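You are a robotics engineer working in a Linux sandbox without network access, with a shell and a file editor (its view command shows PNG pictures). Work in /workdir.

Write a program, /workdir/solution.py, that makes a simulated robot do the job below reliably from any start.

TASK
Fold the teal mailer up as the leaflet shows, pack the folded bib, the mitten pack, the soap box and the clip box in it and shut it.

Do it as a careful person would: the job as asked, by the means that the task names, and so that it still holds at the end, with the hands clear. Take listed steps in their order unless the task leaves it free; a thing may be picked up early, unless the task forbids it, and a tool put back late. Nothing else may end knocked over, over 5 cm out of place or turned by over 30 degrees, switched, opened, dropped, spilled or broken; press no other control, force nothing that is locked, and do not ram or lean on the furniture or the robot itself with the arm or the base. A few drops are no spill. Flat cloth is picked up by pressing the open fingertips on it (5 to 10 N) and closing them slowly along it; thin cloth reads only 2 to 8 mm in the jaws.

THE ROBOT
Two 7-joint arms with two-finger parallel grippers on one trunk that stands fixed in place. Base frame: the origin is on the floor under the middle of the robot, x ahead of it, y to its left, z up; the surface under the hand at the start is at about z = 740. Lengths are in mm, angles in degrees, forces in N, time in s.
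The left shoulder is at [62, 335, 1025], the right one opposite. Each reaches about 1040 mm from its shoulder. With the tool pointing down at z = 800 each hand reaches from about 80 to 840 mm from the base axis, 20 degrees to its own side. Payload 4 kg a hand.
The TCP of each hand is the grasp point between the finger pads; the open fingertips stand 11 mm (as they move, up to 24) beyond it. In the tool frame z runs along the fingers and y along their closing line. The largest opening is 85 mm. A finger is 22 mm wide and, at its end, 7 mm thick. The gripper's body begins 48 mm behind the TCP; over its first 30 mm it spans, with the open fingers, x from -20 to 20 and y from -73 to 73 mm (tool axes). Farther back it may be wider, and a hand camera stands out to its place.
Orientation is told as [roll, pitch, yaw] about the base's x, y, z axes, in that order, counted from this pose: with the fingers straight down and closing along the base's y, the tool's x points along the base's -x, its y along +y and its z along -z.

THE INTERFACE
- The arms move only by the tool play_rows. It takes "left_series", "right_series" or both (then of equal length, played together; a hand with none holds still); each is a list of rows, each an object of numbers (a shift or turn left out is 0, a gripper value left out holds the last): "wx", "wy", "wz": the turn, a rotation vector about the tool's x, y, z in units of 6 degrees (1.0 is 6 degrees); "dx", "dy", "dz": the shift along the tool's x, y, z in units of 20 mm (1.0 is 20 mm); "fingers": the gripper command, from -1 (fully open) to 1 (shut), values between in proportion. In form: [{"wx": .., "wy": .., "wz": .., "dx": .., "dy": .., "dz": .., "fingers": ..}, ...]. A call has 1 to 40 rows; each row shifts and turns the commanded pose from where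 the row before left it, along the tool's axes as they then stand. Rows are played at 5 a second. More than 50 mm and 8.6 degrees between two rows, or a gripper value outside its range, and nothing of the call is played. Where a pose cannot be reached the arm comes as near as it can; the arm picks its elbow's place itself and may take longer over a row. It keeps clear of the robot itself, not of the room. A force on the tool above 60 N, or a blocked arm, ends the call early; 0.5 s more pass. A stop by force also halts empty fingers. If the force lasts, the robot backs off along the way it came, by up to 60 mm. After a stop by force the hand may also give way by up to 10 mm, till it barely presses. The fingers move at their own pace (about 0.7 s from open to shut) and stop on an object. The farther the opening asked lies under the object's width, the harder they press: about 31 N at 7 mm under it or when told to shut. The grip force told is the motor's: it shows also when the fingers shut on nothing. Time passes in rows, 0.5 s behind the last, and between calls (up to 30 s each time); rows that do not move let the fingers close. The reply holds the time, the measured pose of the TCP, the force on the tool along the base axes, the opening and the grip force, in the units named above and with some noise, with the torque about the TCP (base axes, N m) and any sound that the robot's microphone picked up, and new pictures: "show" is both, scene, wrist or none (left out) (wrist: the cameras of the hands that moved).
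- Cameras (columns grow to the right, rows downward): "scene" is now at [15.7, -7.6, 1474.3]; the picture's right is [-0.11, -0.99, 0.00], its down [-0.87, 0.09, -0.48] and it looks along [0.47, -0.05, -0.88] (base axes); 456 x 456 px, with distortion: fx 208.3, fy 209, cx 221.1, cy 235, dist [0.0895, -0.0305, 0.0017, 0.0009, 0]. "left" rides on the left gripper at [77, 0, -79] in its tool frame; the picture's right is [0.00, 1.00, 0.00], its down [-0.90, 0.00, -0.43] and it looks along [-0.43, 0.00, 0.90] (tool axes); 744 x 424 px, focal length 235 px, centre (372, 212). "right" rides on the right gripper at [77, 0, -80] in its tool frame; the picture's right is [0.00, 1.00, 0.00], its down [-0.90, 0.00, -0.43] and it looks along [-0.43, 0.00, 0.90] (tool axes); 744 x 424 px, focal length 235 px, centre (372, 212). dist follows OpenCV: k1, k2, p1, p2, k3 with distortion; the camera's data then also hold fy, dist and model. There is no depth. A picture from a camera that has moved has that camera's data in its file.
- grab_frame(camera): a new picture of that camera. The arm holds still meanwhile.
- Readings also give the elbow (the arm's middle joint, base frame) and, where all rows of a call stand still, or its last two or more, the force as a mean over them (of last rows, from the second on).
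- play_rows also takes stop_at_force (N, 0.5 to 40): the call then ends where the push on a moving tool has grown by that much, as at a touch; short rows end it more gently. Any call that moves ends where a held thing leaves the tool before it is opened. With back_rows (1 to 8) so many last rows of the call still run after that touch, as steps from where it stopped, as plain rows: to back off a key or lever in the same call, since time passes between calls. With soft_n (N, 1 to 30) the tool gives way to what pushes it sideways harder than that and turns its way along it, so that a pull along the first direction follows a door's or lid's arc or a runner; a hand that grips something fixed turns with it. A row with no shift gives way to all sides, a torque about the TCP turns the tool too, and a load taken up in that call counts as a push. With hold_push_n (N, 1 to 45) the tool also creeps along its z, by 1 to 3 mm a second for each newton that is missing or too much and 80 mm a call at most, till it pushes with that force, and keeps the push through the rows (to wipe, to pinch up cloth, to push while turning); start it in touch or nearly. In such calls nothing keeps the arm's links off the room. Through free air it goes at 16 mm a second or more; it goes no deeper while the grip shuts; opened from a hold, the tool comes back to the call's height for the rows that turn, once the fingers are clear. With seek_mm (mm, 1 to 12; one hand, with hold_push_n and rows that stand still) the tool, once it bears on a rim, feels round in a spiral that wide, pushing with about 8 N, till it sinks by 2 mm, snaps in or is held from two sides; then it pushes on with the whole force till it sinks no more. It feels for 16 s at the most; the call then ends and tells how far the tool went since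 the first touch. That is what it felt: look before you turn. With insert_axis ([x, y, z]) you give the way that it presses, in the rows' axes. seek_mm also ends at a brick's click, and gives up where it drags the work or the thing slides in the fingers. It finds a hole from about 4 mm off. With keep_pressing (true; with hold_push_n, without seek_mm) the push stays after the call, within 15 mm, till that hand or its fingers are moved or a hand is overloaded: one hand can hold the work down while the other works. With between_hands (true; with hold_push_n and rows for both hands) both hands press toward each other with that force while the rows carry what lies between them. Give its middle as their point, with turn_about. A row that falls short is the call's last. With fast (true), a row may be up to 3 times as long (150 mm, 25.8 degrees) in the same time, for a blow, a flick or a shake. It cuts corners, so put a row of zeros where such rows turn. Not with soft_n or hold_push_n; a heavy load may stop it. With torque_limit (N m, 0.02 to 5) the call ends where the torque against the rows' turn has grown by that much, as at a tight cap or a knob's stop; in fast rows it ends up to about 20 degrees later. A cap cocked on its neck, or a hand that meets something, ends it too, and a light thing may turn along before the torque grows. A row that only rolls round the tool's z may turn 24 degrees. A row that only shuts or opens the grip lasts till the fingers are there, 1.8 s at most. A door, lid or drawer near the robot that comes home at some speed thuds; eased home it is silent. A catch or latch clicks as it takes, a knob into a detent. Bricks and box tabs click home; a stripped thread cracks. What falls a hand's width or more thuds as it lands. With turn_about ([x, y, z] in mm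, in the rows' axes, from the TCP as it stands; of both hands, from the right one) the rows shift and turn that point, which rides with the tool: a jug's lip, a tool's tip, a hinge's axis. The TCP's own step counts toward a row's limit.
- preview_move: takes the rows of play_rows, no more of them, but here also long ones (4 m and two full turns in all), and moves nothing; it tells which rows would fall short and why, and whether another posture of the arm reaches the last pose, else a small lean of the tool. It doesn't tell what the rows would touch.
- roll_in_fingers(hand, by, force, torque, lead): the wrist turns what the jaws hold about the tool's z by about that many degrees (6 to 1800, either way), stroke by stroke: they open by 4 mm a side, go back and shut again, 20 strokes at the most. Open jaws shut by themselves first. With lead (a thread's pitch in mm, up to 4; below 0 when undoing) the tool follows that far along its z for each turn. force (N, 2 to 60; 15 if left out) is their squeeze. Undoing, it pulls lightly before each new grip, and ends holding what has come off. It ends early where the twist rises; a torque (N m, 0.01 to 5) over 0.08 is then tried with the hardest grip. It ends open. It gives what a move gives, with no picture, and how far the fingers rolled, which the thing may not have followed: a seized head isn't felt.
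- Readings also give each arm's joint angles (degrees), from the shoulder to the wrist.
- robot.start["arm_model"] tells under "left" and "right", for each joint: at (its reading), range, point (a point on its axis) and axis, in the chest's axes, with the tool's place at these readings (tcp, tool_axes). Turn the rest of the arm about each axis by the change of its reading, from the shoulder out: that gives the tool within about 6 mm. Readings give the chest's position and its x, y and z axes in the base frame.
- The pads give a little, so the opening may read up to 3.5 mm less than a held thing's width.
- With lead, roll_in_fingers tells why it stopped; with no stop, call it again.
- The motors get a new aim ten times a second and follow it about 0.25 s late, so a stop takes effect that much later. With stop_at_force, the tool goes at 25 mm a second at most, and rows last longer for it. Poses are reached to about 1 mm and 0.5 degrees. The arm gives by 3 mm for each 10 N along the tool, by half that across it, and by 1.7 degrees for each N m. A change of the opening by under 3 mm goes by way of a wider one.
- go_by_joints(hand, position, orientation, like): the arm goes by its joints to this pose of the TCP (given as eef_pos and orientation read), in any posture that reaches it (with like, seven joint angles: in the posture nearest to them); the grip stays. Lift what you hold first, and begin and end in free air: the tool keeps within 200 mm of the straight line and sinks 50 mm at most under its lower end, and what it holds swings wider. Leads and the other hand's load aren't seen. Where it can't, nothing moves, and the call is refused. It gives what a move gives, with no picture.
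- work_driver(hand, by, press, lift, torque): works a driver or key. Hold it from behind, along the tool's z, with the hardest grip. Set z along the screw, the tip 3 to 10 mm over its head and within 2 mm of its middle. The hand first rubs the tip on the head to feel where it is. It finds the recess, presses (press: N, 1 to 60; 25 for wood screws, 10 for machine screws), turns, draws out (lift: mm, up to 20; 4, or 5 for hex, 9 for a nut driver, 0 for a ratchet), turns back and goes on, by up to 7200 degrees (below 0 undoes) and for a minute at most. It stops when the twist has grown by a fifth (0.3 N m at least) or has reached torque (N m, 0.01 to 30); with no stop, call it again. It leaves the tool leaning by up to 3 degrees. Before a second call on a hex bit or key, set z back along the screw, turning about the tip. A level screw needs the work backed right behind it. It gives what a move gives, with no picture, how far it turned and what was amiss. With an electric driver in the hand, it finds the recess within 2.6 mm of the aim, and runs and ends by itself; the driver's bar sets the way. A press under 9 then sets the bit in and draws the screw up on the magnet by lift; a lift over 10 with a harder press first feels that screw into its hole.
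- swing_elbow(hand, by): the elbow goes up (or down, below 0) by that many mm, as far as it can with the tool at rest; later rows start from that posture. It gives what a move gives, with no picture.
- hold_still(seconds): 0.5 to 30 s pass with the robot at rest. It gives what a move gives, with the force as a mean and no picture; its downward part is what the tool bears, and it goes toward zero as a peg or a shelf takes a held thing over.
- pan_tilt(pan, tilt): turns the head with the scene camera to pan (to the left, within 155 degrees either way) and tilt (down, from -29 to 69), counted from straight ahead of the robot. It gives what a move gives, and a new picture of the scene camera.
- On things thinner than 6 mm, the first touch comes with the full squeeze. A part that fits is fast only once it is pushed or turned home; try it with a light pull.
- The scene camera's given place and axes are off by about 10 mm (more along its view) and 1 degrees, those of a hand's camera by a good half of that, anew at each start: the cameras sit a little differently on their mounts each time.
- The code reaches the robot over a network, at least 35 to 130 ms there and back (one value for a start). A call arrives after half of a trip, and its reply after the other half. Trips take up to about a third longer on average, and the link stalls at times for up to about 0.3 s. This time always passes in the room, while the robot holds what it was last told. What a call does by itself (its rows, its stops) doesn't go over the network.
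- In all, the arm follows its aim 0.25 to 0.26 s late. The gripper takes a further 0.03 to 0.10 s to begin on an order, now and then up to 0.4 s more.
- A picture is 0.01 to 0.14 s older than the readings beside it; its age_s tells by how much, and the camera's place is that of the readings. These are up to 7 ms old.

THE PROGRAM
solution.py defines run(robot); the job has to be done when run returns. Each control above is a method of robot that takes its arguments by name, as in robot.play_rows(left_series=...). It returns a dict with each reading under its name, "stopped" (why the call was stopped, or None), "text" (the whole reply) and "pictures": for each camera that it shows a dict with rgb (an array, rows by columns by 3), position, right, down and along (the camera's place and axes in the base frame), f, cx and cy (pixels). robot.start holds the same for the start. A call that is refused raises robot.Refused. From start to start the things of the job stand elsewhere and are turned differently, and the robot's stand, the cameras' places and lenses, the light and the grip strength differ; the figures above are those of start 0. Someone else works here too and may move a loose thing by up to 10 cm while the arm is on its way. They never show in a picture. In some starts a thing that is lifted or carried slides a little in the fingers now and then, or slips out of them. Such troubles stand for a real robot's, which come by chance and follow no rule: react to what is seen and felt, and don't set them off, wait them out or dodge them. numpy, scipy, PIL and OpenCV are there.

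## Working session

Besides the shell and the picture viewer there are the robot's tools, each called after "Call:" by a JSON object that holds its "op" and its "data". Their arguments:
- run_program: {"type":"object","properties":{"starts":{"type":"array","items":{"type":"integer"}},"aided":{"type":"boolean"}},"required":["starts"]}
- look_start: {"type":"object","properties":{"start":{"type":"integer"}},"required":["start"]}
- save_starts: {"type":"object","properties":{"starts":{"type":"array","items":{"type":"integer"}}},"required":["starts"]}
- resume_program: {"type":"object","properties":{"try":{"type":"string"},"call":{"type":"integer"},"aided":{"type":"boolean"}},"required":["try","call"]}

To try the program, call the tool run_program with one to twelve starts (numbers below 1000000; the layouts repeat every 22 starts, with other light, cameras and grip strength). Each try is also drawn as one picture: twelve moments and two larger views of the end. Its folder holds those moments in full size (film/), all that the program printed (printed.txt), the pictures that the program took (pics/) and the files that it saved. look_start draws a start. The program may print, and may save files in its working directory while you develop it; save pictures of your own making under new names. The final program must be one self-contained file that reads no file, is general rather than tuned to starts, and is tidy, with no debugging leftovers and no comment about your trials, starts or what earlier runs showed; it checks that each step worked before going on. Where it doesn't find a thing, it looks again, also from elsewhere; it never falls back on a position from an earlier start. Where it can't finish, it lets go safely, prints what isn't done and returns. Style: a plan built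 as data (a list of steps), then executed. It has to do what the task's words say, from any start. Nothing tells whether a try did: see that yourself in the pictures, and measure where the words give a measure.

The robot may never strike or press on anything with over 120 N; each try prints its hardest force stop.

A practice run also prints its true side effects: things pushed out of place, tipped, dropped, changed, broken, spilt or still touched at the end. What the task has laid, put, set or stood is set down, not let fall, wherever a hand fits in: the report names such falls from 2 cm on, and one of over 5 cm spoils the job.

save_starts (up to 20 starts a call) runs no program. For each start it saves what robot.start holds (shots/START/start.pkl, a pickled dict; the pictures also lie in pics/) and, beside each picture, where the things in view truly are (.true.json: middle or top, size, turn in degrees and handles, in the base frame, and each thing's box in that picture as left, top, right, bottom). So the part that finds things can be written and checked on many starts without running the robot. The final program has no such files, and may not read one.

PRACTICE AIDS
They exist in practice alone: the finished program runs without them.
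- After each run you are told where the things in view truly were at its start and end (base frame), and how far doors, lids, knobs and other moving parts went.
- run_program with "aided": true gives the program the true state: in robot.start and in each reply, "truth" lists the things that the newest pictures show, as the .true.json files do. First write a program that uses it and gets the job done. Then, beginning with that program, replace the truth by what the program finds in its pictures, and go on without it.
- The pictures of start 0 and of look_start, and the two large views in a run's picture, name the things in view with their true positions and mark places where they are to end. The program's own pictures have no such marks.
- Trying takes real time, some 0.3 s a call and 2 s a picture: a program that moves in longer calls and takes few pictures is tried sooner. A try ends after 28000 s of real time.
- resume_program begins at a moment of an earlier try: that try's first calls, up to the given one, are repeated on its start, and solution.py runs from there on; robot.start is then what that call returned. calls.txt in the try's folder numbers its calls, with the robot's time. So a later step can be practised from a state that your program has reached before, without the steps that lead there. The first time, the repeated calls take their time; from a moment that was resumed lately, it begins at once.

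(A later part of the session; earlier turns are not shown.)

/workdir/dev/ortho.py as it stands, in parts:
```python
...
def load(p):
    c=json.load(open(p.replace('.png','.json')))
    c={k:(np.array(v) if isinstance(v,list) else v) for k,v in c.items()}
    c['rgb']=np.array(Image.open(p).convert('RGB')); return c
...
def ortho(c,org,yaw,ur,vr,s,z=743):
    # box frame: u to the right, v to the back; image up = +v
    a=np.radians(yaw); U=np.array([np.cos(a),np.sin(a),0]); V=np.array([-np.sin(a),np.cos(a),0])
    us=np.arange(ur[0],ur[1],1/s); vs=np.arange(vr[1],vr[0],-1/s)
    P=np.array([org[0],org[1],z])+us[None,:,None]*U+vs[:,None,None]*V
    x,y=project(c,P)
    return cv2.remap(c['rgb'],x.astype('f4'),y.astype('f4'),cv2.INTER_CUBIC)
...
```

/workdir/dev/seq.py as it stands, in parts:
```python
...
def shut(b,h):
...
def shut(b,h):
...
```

```bash
cd /workdir; cat dev/vis0.py dev/t1.py; cut -c1-200 runs/034_start20/printed.txt | head -24;  for r in 033; do echo "=== $r"; sed -n '/^def run/,$p' runs/${r}_start20/solution.py; done
```

```text
import numpy as np, cv2, json, glob
from PIL import Image
from scipy.spatial.transform import Rotation as Rot
from scipy.optimize import least_squares
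from scipy.ndimage import map_coordinates, gaussian_filter
import sys; sys.path.insert(0,'/workdir/dev')
from ortho import load, grid
def cam(c,k):
    R=np.column_stack([c['right'],c['down'],c['along']]); R=Rot.from_matrix(R).as_matrix()
    return c['position']+R@k[:3], R@Rot.from_rotvec(np.radians(k[3:6])).as_matrix(), c['f']*(1+k[6]/100)
def proj(c,k,P):
    p,R,f=cam(c,k); d=(P-p)@R
    return np.stack([f*d[...,0]/d[...,2]+c['cx']-.5,f*d[...,1]/d[...,2]+c['cy']-.5],-1)
def W(pose,P):
    a=np.radians(pose[2]); B=np.array([[np.cos(a),-np.sin(a),0],[np.sin(a),np.cos(a),0],[0,0,1]])
    return P@B.T+[pose[0],pose[1],740]
def orth(c,k,pose,ur,vr,s,z=2.7,img=None):
    us=np.arange(ur[0],ur[1],1/s); vs=np.arange(vr[1],vr[0],-1/s)
    P=np.stack(np.broadcast_arrays(us[None,:],vs[:,None],z),-1)
    x=proj(c,k,W(pose,P)).astype('f4')
    return cv2.remap(c['rgb'] if img is None else img,x[...,0],x[...,1],cv2.INTER_CUBIC)
def teal(rgb):
    r=rgb.astype('f4'); return gaussian_filter((r[...,1]+r[...,2])/2-r[...,0],0.6)
exec(open('/workdir/dev/vis0.py').read())
fs=sorted(glob.glob('runs/023_start20/pics/0*_right.png'))[1:]
C=[load(f) for f in fs]
for c in C: c['T']=teal(c['rgb']); c['dark']=cv2.dilate((c['rgb'].max(2)<55).astype('u1'),np.ones((9,9)))
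# straight edges, right half, counter-clockwise: (p0,p1), each with a free offset
E=[((20,-122.5),(95,-122.5)),((155,-95),(155,-68)),((170,-59),(226,-59)),((232,-55),(232,-48)),((232,-15),(232,15)),((226,59),(170,59)),((155,68),(155,95)),((146,175),(146,205)),((87,248),(87,272)),((60,295),(0,295))]
pts=[];nr=[];idx=[]
for i,(a,b) in enumerate(E):
    a=np.array(a,float);b=np.array(b,float);L=np.linalg.norm(b-a);n=np.array([b[1]-a[1],a[0]-b[0]])/L
    for t in np.linspace(0,1,int(L/3)+2):
        for m in (1,-1): pts.append(np.r_[(a+(b-a)*t)*[m,1],2.7]); nr.append(np.r_[n*[m,1],0]); idx.append(i)
pts=np.array(pts);nr=np.array(nr);idx=np.array(idx)
x=np.r_[562,-1,-89,np.zeros(7),np.zeros(len(E))]
def model(x): return W(x[:3],pts+nr*x[10:][idx,None])
for R in (12,6,3,3):
    obs=[]
    for c in C:
        P=model(x); q=proj(c,x[3:10],P); q2=proj(c,x[3:10],P+W([0,0,x[2]],np.cross([0,0,1],nr))-[0,0,740]); t=q2-q; t/=np.linalg.norm(t,axis=1)[:,None]
        n=np.c_[t[:,1],-t[:,0]]; n*=np.sign(((proj(c,x[3:10],P+W([0,0,x[2]],nr)-[0,0,740])-q)*n).sum(1))[:,None]
        s=np.arange(-R-2,R+2.01,.25); S=q[:,None]+n[:,None]*s[None,:,None]
        v=map_coordinates(c['T'],[S[...,1],S[...,0]],order=1,cval=np.nan); d=map_coordinates(c['dark'],[S[...,1],S[...,0]],order=0).max(1)
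        g=v[:,:-8]-v[:,8:]; ok=np.isfinite(g).all(1)&(d==0); g=np.nan_to_num(g); j=g.argmax(1); ok&=g.max(1)>30
        w=np.clip(g-0.6*g.max(1)[:,None],0,None)*(abs(np.arange(g.shape[1])-j[:,None])<8); off=(w*s[4:-4]).sum(1)/(w.sum(1)+1e-9)
        obs.append((ok,q+n*off[:,None],n))
    def res(x):
        P=model(x); return np.concatenate([((proj(c,x[3:10],P[ok])-o[ok])*n[ok]).sum(1) for c,(ok,o,n) in zip(C,obs)]+[x[3:6]/20,x[6:10]/2,[(x[10]-x[19]*0)*0.0,(x[12]-x[15])*10]])
    r=least_squares(res,x,loss='soft_l1',f_scale=.3); x=r.x
    print(R,len(r.fun),np.round(np.median(abs(r.fun)),3),np.round(x,2))
print([ (int(ok.sum()),round(float(np.mean(((proj(c,x[3:10],model(x)[ok])-o[ok])*n[ok]).sum(1))),2)) for c,(ok,o,n) in zip(C,obs)])
np.save('dev/x.npy',x)
a=grid(orth(C[6],x[3:10],x[:3],(60,245),(-135,70),4.5),(60,245),(-135,70),4.5,10)
b=grid(orth(C[7],x[3:10],x[:3],(20,170),(95,300),4.5),(20,170),(95,300),4.5,10)
Image.fromarray(np.hstack([a,b])).save('pics/a.png')
3  r tip[-41.2 -23.5  32.8] e[-1.2  3.1 10.3] 0.7 F[ 4.2 -4.2 17.4] w0.1 oF[-0.6 -3.  20.7]  
    4 pressed 513,-5,741 y-88 t0 BW=90 FW=142 LBE=-21 LFE=-9 L=1 RFE=-9
7  r tip[-41.8 -23.5  28.7] e[-1.7  3.2  6.2] 0.5 F[ 1.  -1.5  9.8] w0.1 oF[-0.8 -2.3 20. ]  
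    8 45 s 513,-5,741 y-89 t0 BW=90 FW=146 LBE=-21 LFE=-22 L=1 RFE=-22
    12 free 513,-5,742 y-89 t0 LBE=-21 LFE=-10 RFE=-10
13 jump right [196.  113.7 119.7] [-25.  67. -35.  58. -18.  79. 116.] 0.0 [-25.  67. -34.  58. -18.  79. 116.] 
14  r tip[126.9 115.   28.2] e[ 0.4  1.4 -1.2] 0.1 F[0.5 0.4 0.3] w0.1 oF[-0.4 -2.5 21. ] j[-19  74 -34  60 -18  67 119] 
    15 at ear 513,-5,742 y-89 t0 LBE=-21 LFE=-10 RBE=-21
16  r tip[141.2  41.3  29.2] e[ 1.2  1.3 -0.1] 0.3 F[1.8 0.8 2. ] w0.1 oF[-1.4 -3.  22. ] j[-39  67 -49 105 -19  20 149] 
    17 ear 45 512,-5,742 y-89 t0 LBE=-21 LFE=-10 RBE=37
18  r tip[113.6  18.4  33.1] e[ 0.2  0.1 -1.3] 0.3 F[ 2.3 -0.1 -1.2] w0.1 oF[-1.  -2.4 21.4] j[-26  56 -48 127 -17 -22 149] 
    19 ear 90 511,-5,742 y-89 t0 LFE=-10 RBE=88 RFE=-10 RT=1
20  r tip[80.8 23.2 39.2] e[ 0.6  0.5 -0.2] 0.3 F[ 1.   0.8 -0.8] w0.1 oF[-1.5 -2.6 21. ] j[ 14  40 -18 123 -39 -18 153] 
    21 ear 130 511,-5,742 y-89 t0 BW=86 LFE=-10 RBE=128 RFE=-10 RT=1
22  r tip[63.8 37.6 38.4] e[ 0.1  0.4 -0.9] 0.4 F[0.4 0.1 0.8] w0.1 oF[-0.7 -2.3 21.5] j[ 37  39   6 118 -45  -8 153] 
    23 ear 163 511,-5,742 y-89 t0 BW=77 LBE=-21 LFE=-10 L=1 RBE=150
25  r tip[63.9 37.4 38.5] e[ 0.2  0.2 -0.9] 0.4 F[ 1.4 -0.4  0.9] w0.1 oF[-0.9 -2.9 22.1] j[ 37  39   6 118 -45  -8 153] 
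    26 held 511,-5,742 y-89 t0 BW=77 LBE=-21 LFE=-10 L=1 RBE=149
    29 free 511,-5,742 y-89 t0 LBE=-21 LFE=-10 RBE=89 RFE=-10 RT=1
31  r tip[ 63.4 -38.2  40.4] e[-0.5 -0.8  0.2] 0.3 F[-0.1 -1.2 -0.8] w0.1 oF[-1.1 -2.2 20.7]  
    32 ear 529,-2,741 y-85 t0 FW=111 LBE=-18 LFE=-10 RBE=89 RFE=2 RT=1
34  r tip[ 64.  -37.6  40.7] e[ 0.1 -0.2  0.5] 0.2 F[-0.  -1.3  0.9] w0.1 oF[ 0.5 -1.8 21.1]  
    35 held 529,-2,741 y-85 t0 FW=111 LBE=-18 LFE=-10 RBE=89 RFE=2 RT=1
36  r tip[134.8 -25.9 130.7] e[-0.4 -1.3  0.1] 0.4 F[ 0.1 -0.3  0.4] w0.1 oF[-0.5 -2.  20.7]  
=== 033
def run(robot):
    b=Bot(robot); b.truthbox(); b.w['right']=0
    b.go(left=[(None,)]*6,hold_push_n=22,keep_pressing=True)
    b.log=False
    b.go(right=[(lid_push(36)[0]+[120,0,20],),lid_push(36)])
    b.go(right=[lid_push(x) for x in steps(36,143,3)])
    t=lid_push(143)[0]; b.log=True
    b.go(right=[(t+[0,-3,-17],None,None,3)]); b.see('pressed')
    dwell(b,'right',60); b.see('60 s')
    b.log=False; b.go(right=[lid_push(x) for x in steps(143,80,3)]); b.see('free')
    b.go(right=[(lid_push(80)[0]+[200,0,30],),((250,-160,230),),((-40,-130,120),front_push(50)[1]),front_push(50,-40)])
    b.go(right=[front_push(x,-40) for x in steps(50,143,5)])
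    t=front_push(143,-40)[0]; b.log=True
    b.go(right=[(t+[0,0,-14],None,None,3)]); b.see('pressed')
    dwell(b,'right',45); b.see('45 s')
    b.log=False; b.go(right=[front_push(x,-40) for x in steps(143,75,5)])
    up(b,'right',150); b.go(right=[((200,-90,160),)]); b.see('free'); b.truthbox(); b.log=True
    ears(b,'right')
    b.jump('right',(203,0,100),lean(0,0,0),85); hold(b,'right',203,0,15)
    up(b,'left',100); b.see(); b.truthbox()
    ears(b,'left')
```

```bash
cd /workdir; cat dev/ortho.py; ls shots/0 shots/0/pics; python3 - <<'EOF'
import json,glob,pickle
for s in range(22):
    T={}
    for f in glob.glob(f'shots/{s}/pics/*.true.json'):
        d=json.load(open(f))
        for t in (d if isinstance(d,list) else d.get('things',d)): T[t['name']]=t
    if s==0: print(T['teal mailer'],T.get('soap box'))
    print(s,' '.join(f"{n.split()[-1][:4] if n=='teal mailer' else n[:4]}({T[n]['centre'][0]:.0f},{T[n]['centre'][1]:.0f},{T[n]['centre'][2]:.0f},{T[n]['yaw']:.0f})" for n in ('teal mailer','folded bib','mitten pack','soap box','clip box') if n in T))
EOF
```

```text
import json, numpy as np, cv2
from PIL import Image
def load(p):
    c=json.load(open(p.replace('.png','.json')))
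    c={k:(np.array(v) if isinstance(v,list) else v) for k,v in c.items()}
    c['rgb']=np.array(Image.open(p).convert('RGB')); return c
def project(c,P):
    d=P-c['position']; z=d@c['along']; x=d@c['right']/z; y=d@c['down']/z
    if 'dist' in c:
        k1,k2,p1,p2,k3=c['dist']; r2=x*x+y*y; g=1+k1*r2+k2*r2**2+k3*r2**3
        x,y=x*g+2*p1*x*y+p2*(r2+2*x*x), y*g+p1*(r2+2*y*y)+2*p2*x*y
    u=c['f']*x+c['cx']; v=c.get('fy',c['f'])*y+c['cy']
    u=np.where(z>0,u,-1e4)
    return u,v
def ortho(c,org,yaw,ur,vr,s,z=743):
    # box frame: u to the right, v to the back; image up = +v
    a=np.radians(yaw); U=np.array([np.cos(a),np.sin(a),0]); V=np.array([-np.sin(a),np.cos(a),0])
    us=np.arange(ur[0],ur[1],1/s); vs=np.arange(vr[1],vr[0],-1/s)
    P=np.array([org[0],org[1],z])+us[None,:,None]*U+vs[:,None,None]*V
    x,y=project(c,P)
    return cv2.remap(c['rgb'],x.astype('f4'),y.astype('f4'),cv2.INTER_CUBIC)
def grid(im,ur,vr,s,step=20):
    im=im.copy()
    for u in range(int(np.ceil(ur[0]/step))*step,ur[1],step):
        for v in range(int(np.ceil(vr[0]/step))*step,vr[1],step):
            cv2.circle(im,(int((u-ur[0])*s),int((vr[1]-v)*s)),1,(255,0,0),-1)
        cv2.putText(im,str(u),(int((u-ur[0])*s)-12,12),0,.35,(255,0,0))
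    for v in range(int(np.ceil(vr[0]/step))*step,vr[1],step):
        cv2.putText(im,str(v),(0,int((vr[1]-v)*s)+4),0,.35,(255,0,0))
    return im
shots/0:
pics
start.pkl

shots/0/pics:
000_left.json
000_left.png
000_left.true.json
000_right.json
000_right.png
000_right.true.json
000_scene.json
000_scene.png
000_scene.true.json
{'name': 'teal mailer', 'centre': [590.0, -63.0, 741.0], 'size': [206.0, 121.0, 3.0], 'yaw': -107.0, 'tilt': 0, 'foot_top_z': [740.0, 743.0], 'box': [243, 178, 356, 258]} {'name': 'soap box', 'centre': [542.0, -471.0, 749.0], 'size': [64.0, 40.0, 18.0], 'yaw': 72.0, 'tilt': 0, 'foot_top_z': [740.0, 758.0], 'box': [47, 183, 100, 215]}
0 mail(590,-63,741,-107) fold(553,210,748,-49) mitt(537,321,748,35) soap(542,-471,749,72) clip(746,-412,748,40)
1 mail(592,-10,741,-126) fold(777,320,748,-109) mitt(556,374,748,-51) soap(564,-260,749,-29) clip(558,-346,748,-23)
2 mail(525,111,741,-96) fold(780,312,748,17) mitt(753,444,748,39) soap(781,-232,749,75) clip(684,-184,748,-49)
3 mail(507,-370,741,-140) fold(701,-105,748,-30) mitt(888,-422,748,55) clip(278,-568,748,51)
4 mail(521,4,741,-104) fold(800,197,748,98) mitt(626,332,748,-22) soap(503,-457,749,-31) clip(572,-364,748,160)
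5 mail(511,45,741,-79) fold(766,286,748,-63) mitt(704,449,748,-52) soap(754,-278,749,170) clip(668,-199,748,-65)
6 mail(534,91,741,-103) fold(658,369,748,20) mitt(471,342,748,138) soap(455,-220,749,-133) clip(757,-150,748,120)
7 mail(571,-49,741,-113) fold(800,93,748,-18) mitt(685,249,748,-63) soap(561,-410,749,12) clip(728,-416,748,45)
8 mail(610,-25,741,-86) fold(503,356,748,-126) mitt(809,231,748,-75) soap(599,-396,749,-94) clip(498,-324,748,-127)
9 mail(572,102,741,-76) fold(653,400,748,82) mitt(759,367,748,-27) soap(555,-213,749,-55) clip(758,-184,748,172)
10 mail(591,-21,741,-81) fold(596,281,748,155) mitt(490,304,748,153) soap(655,-479,749,62) clip(655,-354,748,122)
11 mail(586,-6,741,145) fold(577,258,748,150) mitt(724,333,748,74) soap(554,-338,749,98) clip(642,-323,748,19)
12 mail(559,204,741,-146) fold(683,436,748,-172) mitt(444,435,748,61) soap(659,-159,749,112) clip(465,-91,748,-60)
13 mail(498,-16,741,-69) fold(511,327,748,178) mitt(690,302,748,-34) soap(555,-378,749,-69) clip(734,-165,748,-105)
14 mail(504,24,741,-97) fold(533,453,748,2) mitt(695,351,748,-142) soap(602,-296,749,-175) clip(664,-234,748,-180)
15 mail(599,-8,741,-79) fold(540,315,748,-66) mitt(716,288,748,34) soap(568,-337,749,-130) clip(762,-401,748,-69)
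16 mail(532,-49,741,-89) fold(453,278,748,110) mitt(686,250,748,176) soap(661,-301,749,-147) clip(617,-448,748,-106)
17 mail(583,-118,741,-103) fold(803,52,748,-162) mitt(517,226,748,28) soap(670,-379,749,116) clip(599,-516,748,79)
18 mail(477,-50,741,-118) fold(430,190,748,92) mitt(694,98,748,110) soap(574,-369,749,158) clip(443,-357,748,-127)
19 mail(575,16,741,-117) fold(603,438,748,95) mitt(714,301,748,83) soap(506,-314,749,-2) clip(581,-236,748,-106)
20 mail(562,-1,741,-89) fold(711,230,748,-142) mitt(543,352,748,-77) soap(512,-411,749,149) clip(699,-221,748,49)
21 mail(506,-135,741,-82) fold(402,174,748,-82) mitt(562,287,748,49) soap(472,-468,749,-4) clip(672,-353,748,-4)
```

```bash
cd /workdir; cat > dev/t3.py <<'EOF'
import sys,glob; sys.path.insert(0,'dev')
from ortho import *
ims=[]
for s in range(22):
    c=load(f'shots/{s}/pics/000_scene.png'); k=0.22
    im=ortho(c,(0,0),-90,(-800,800),(150,1150),k,z=740)
    T={t['name']:t for f in glob.glob(f'shots/{s}/pics/*.true.json') for t in (lambda d:d if isinstance(d,list) else d['things'])(json.load(open(f)))}
    for n in ('folded bib','mitten pack','soap box','clip box'):
        if n in T: x,y,_=T[n]['centre']; cv2.circle(im,(int((800-y)*k),int((1150-x)*k)),8,(255,0,0),1)
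    cv2.putText(im,str(s),(4,16),0,.6,(255,0,0),2); ims.append(im)
ims+=[ims[0]*0]*2
Image.fromarray(np.vstack([np.hstack(ims[i:i+4]) for i in range(0,24,4)])).save('pics/a.png')
EOF
python3 dev/t3.py
```

```text
(no output)
```

View /workdir/pics/a.png

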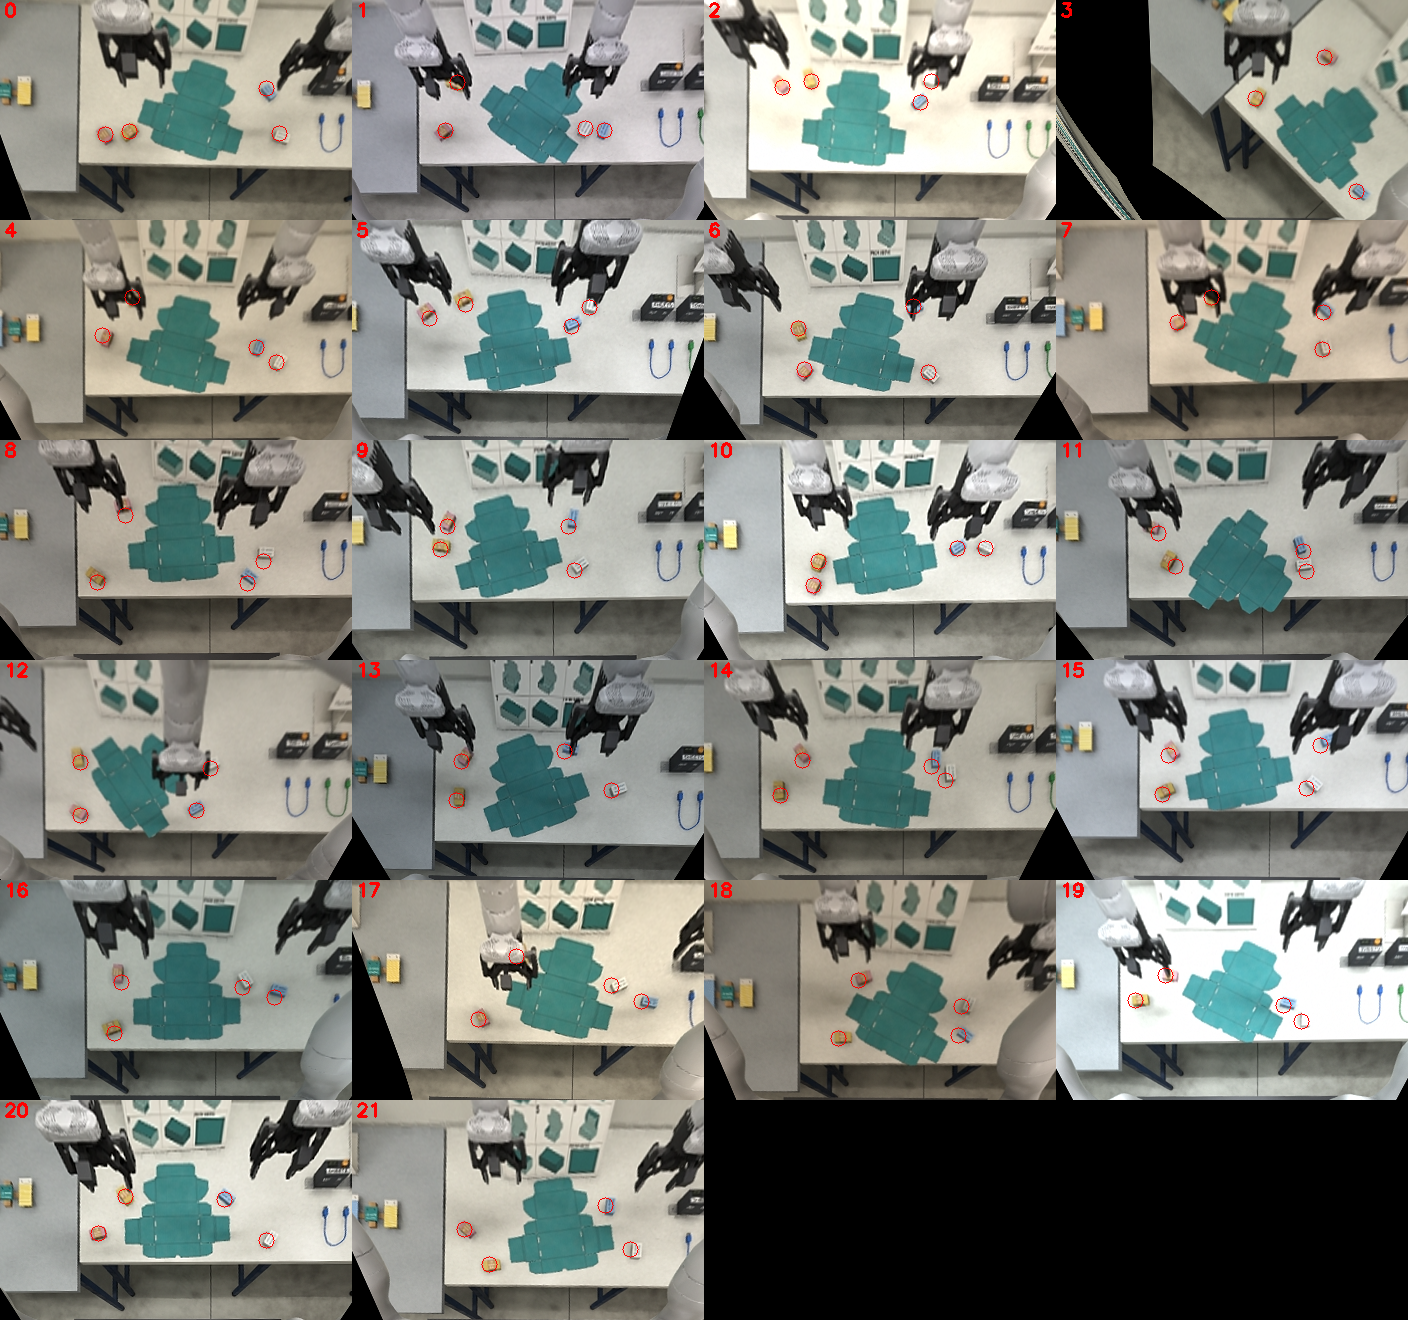

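```bash
cd /workdir
cat > dev/t3.py <<'EOF'
import sys,glob; sys.path.insert(0,'dev')
from ortho import *
rows=[]
for n in ('folded bib','mitten pack','soap box','clip box'):
    ims=[]
    for s in (0,2,4,7,10,11,13,16,18,19,1,5,6,8,9,14,15):
        best=None
        for h in ('left','right'):
            d=json.load(open(f'shots/{s}/pics/000_{h}.true.json')); d=d if isinstance(d,list) else d['things']
            for t in d:
                if t['name']==n:
                    l,tp,r,b=t['box']; a=(r-l)*(b-tp)
                    if l>20 and r<724 and tp>20 and b<400 and (best is None or a>best[0]): best=(a,h,t)
        if best and len(ims)<10:
            c=load(f'shots/{s}/pics/000_{best[1]}.png'); x,y,_=best[2]['centre']
            im=ortho(c,(x,y),-90,(-70,70),(-70,70),1.0,z=757); cv2.putText(im,str(s),(2,12),0,.4,(255,0,0)); ims.append(im)
    ims+=[ims[0]*0]*(10-len(ims)); rows.append(np.hstack(ims))
a=np.vstack(rows); b=np.hstack([load(f'shots/{s}/pics/000_right.png')['rgb'][:,22:722] for s in (19,18)])
Image.fromarray(np.vstack([a,b])).save('pics/a.png')
EOF
python3 dev/t3.py
```

```text
Traceback (most recent call last):
  File "/workdir/dev/t3.py", line 12, in <module>
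    l,tp,r,b=t['box']; a=(r-l)*(b-tp)
             ~^^^^^^^
KeyError: 'box'
```

View /workdir/pics/a.png

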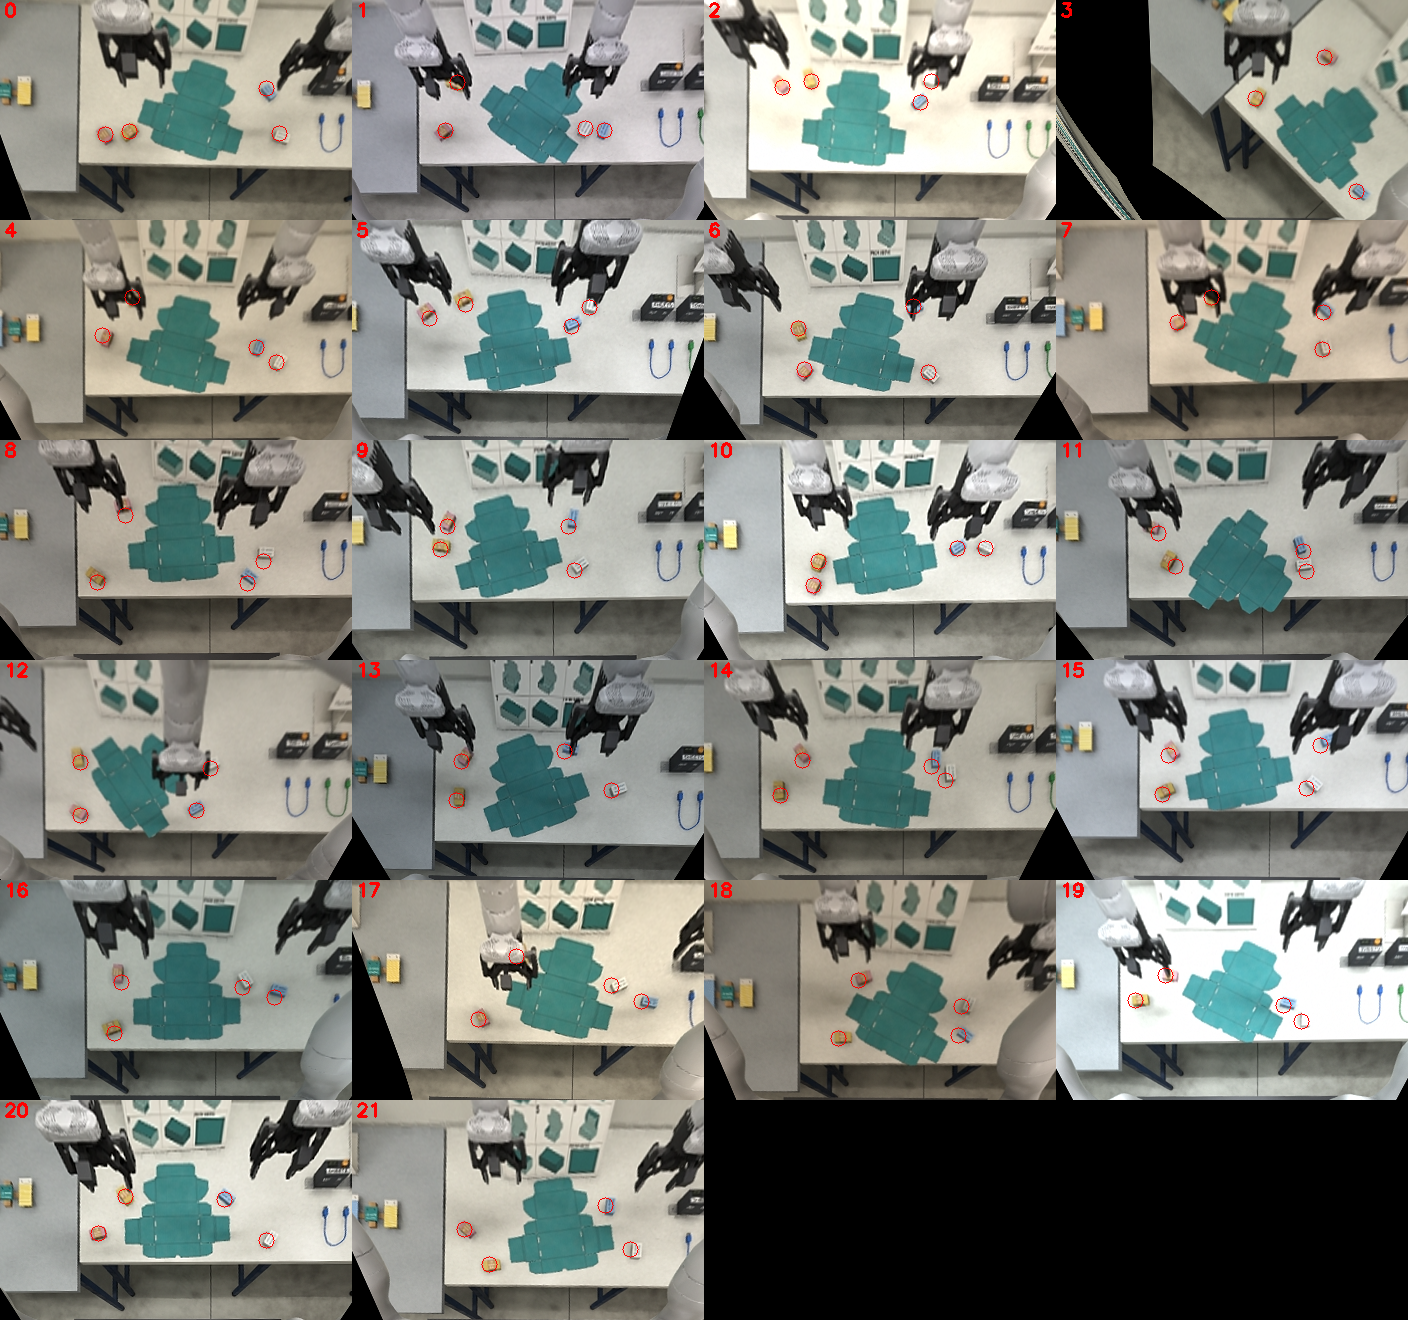

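```bash
cd /workdir; sed -i "s/if t\['name'\]==n:/if t['name']==n and 'box' in t:/" dev/t3.py; python3 dev/t3.py && echo ok
```

```text
ok
```

View /workdir/pics/a.png

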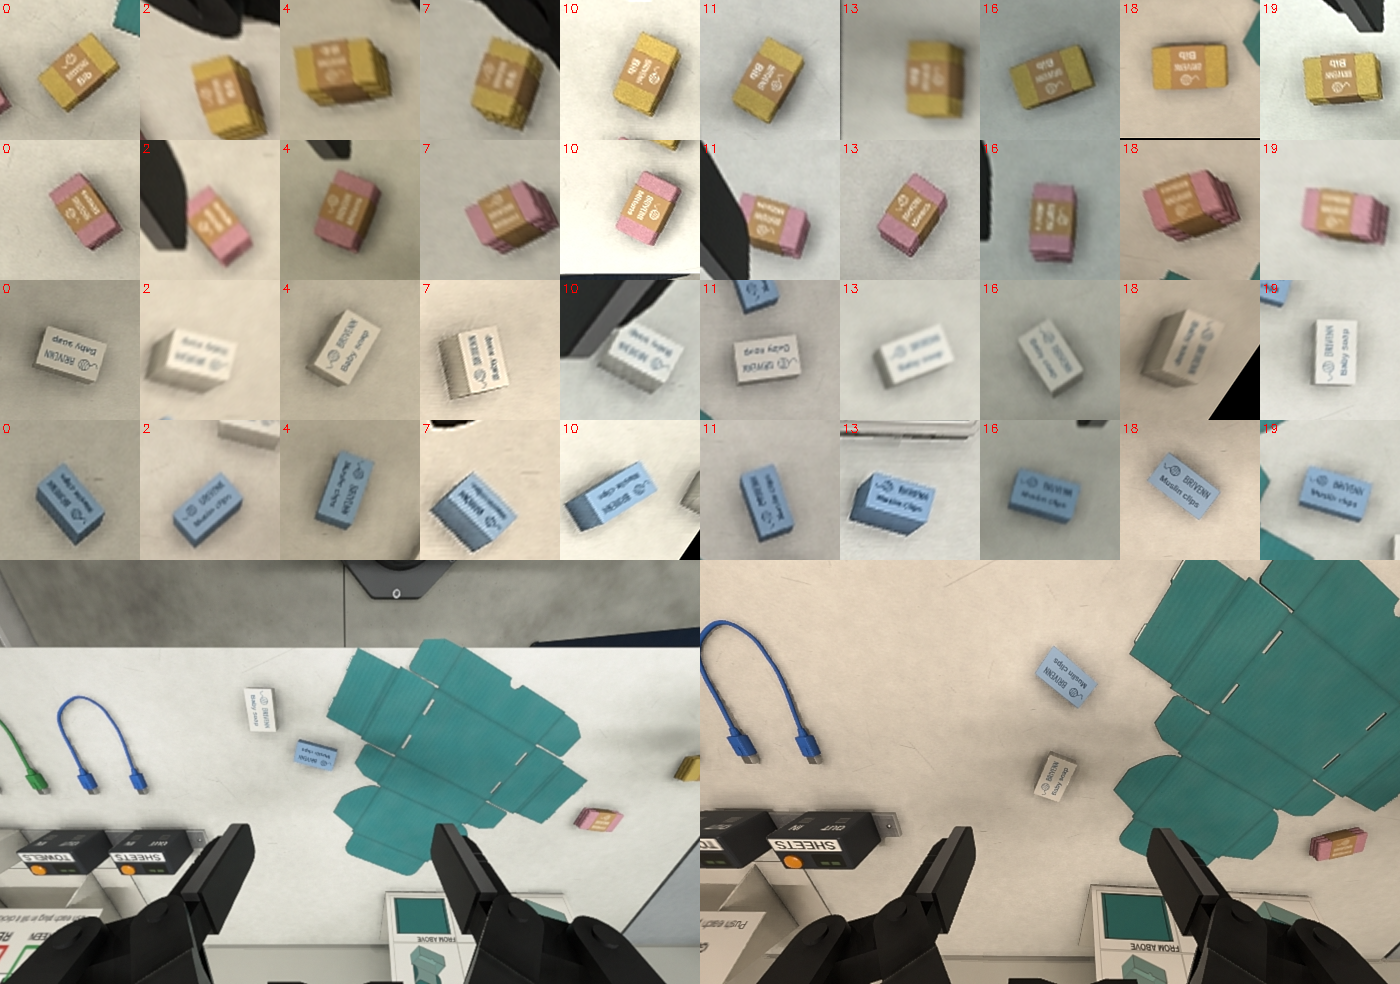

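```bash
cd /workdir; python3 - <<'EOF'
import pickle,json
d=pickle.load(open('shots/20/start.pkl','rb'))
print([k for k in d]); print({k:(v if k!='rgb' else v.shape) for k,v in d['pictures']['left'].items()}); print(d['chest position'] if 'chest position' in d else None)
for s in (20,0,5):
  T={}
  for h in('left','right','scene'):
    t=json.load(open(f'shots/{s}/pics/000_{h}.true.json')); t=t if isinstance(t,list) else t['things']
    T.update({x['name']:x for x in t})
  print([(n,T[n]['size'],T[n]['foot_top_z']) for n in ('folded bib','mitten pack','soap box','clip box','teal mailer')])
import numpy as np
print(np.array([[pickle.load(open(f'shots/{s}/start.pkl','rb'))[h+'_eef_pos'] for h in ('left','right')] for s in range(22)]).reshape(22,6).round().astype(int).T)
print([pickle.load(open(f'shots/{s}/start.pkl','rb'))['pictures']['left']['f'] for s in range(22)])
EOF
grep -h -o "stopped in row.*" runs/*/printed.txt | sed 's/[0-9]\+/N/g' | sort | uniq -c | sort -rn | head; grep -h -o ".\{60\}out of reach.\{80\}" runs/*/printed.txt | head -3
```

```text
['stopped', 'text', 'time_s', 'left_eef_pos', 'left_orientation', 'left_wrist_force', 'left_torque', 'left_width', 'left_gripper_force', 'left_joint angles', 'left_elbow', 'right_eef_pos', 'right_orientation', 'right_wrist_force', 'right_torque', 'right_width', 'right_gripper_force', 'right_joint angles', 'right_elbow', 'chest position', 'chest axes', 'head pan, tilt', 'pictures', 'arm_model']
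{'position': array([ 353.8,  162.6, 1158.5]), 'right': array([9.e-04, 1.e+00, 3.e-04]), 'down': array([ 0.9024, -0.001 ,  0.431 ]), 'along': array([ 4.310e-01, -1.000e-04, -9.024e-01]), 'f': 235.2, 'cx': 372.0, 'cy': 212.0, 'age_s': 0.038, 'rgb': (424, 744, 3)}
[-0.1, -0.1, 1024.8]
[('folded bib', [76.0, 44.0, 17.0], [740.0, 757.0]), ('mitten pack', [70.0, 42.0, 17.0], [740.0, 757.0]), ('soap box', [64.0, 40.0, 18.0], [740.0, 758.0]), ('clip box', [66.0, 36.0, 17.0], [740.0, 757.0]), ('teal mailer', [206.0, 121.0, 3.0], [740.0, 743.0])]
[('folded bib', [76.0, 44.0, 17.0], [740.0, 757.0]), ('mitten pack', [70.0, 42.0, 17.0], [740.0, 757.0]), ('soap box', [64.0, 40.0, 18.0], [740.0, 758.0]), ('clip box', [66.0, 36.0, 17.0], [740.0, 757.0]), ('teal mailer', [206.0, 121.0, 3.0], [740.0, 743.0])]
[('folded bib', [76.0, 44.0, 17.0], [740.0, 757.0]), ('mitten pack', [70.0, 42.0, 17.0], [740.0, 757.0]), ('soap box', [64.0, 40.0, 18.0], [740.0, 758.0]), ('clip box', [66.0, 36.0, 17.0], [740.0, 757.0]), ('teal mailer', [206.0, 121.0, 3.0], [740.0, 743.0])]
[[ 452  494  531  453  517  503  519  451  506  445  522  508  456  490
   533  504  445  456  534  511  430  536]
 [  83  227  302  -77  168  283  352   89  197  312  152  192  431  235
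   279  203  116   57  101  264  162   87]
 [1068  991 1034 1082  977 1008 1002 1045 1041 1044  997  987 1049 1001
   987 1018 1071 1000  997  974 1079  993]
 [ 519  514  520  434  488  446  441  467  432  534  422  483  376  438
   446  420  528  498  504  512  484  513]
 [-352 -176 -156 -583 -239 -114 -130 -279 -158  -99 -183 -250   -9 -142
  -112 -188 -338 -428 -369 -183 -246 -362]
 [1001  973  991 1082 1003 1075 1054 1026 1073 1025 1069 1076 1019 1056
  1043 1072 1003 1056  972 1042 1053  996]]
[235.2, 235.2, 235.2, 235.2, 235.2, 235.2, 235.2, 235.2, 235.2, 235.2, 235.2, 235.2, 235.2, 235.2, 235.2, 235.2, 235.2, 235.2, 235.2, 235.2, 235.2, 235.2]
      3 stopped in row N (left hand): the held thing left the tool; the commanded pose is now the measured one
      2 stopped in row N (right hand): the arm was blocked (hand on the other arm); the commanded pose is now the measured one
      2 stopped in row N (left hand): the force on the tool changed by as much as was asked; the commanded pose now lies on the row's line, as far along as the tool got
      1 stopped in row N (right hand): the force on the tool changed by as much as was asked; the stopped in row N (right hand): the force on the tool changed by as much as was asked; the commanded pose now lies on the row's line, as far along as the tool got
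      1 stopped in row N (left hand): the force on the tool changed by as much as was asked; the  stopped in row N (left hand): the force on the tool changed by as much as was asked; the commanded pose now lies on the row's line, as far along as the tool got
e[-15.6 -20.6  34.2] 14.9 F[-0.3 -0.7 -0.3] w7.1  left hand out of reach, approached as far as the arm can: row 11 (row 11: joint 7 at its end (1 is at 
. ] e[-0.   0.3 -0. ] 0.2 F[-0.5 -0.1  0.8] w0.1  left hand out of reach, approached as far as the arm can: row 11 (row 11: joint 7 at its end (1 is at 
 e[-17.4 -17.7 123. ] 0.5 F[ 0.2  0.2 -0.6] w7.1  left hand out of reach, approached as far as the arm can: row 1 (row 1: joint 7 at its end (1 is at th
```

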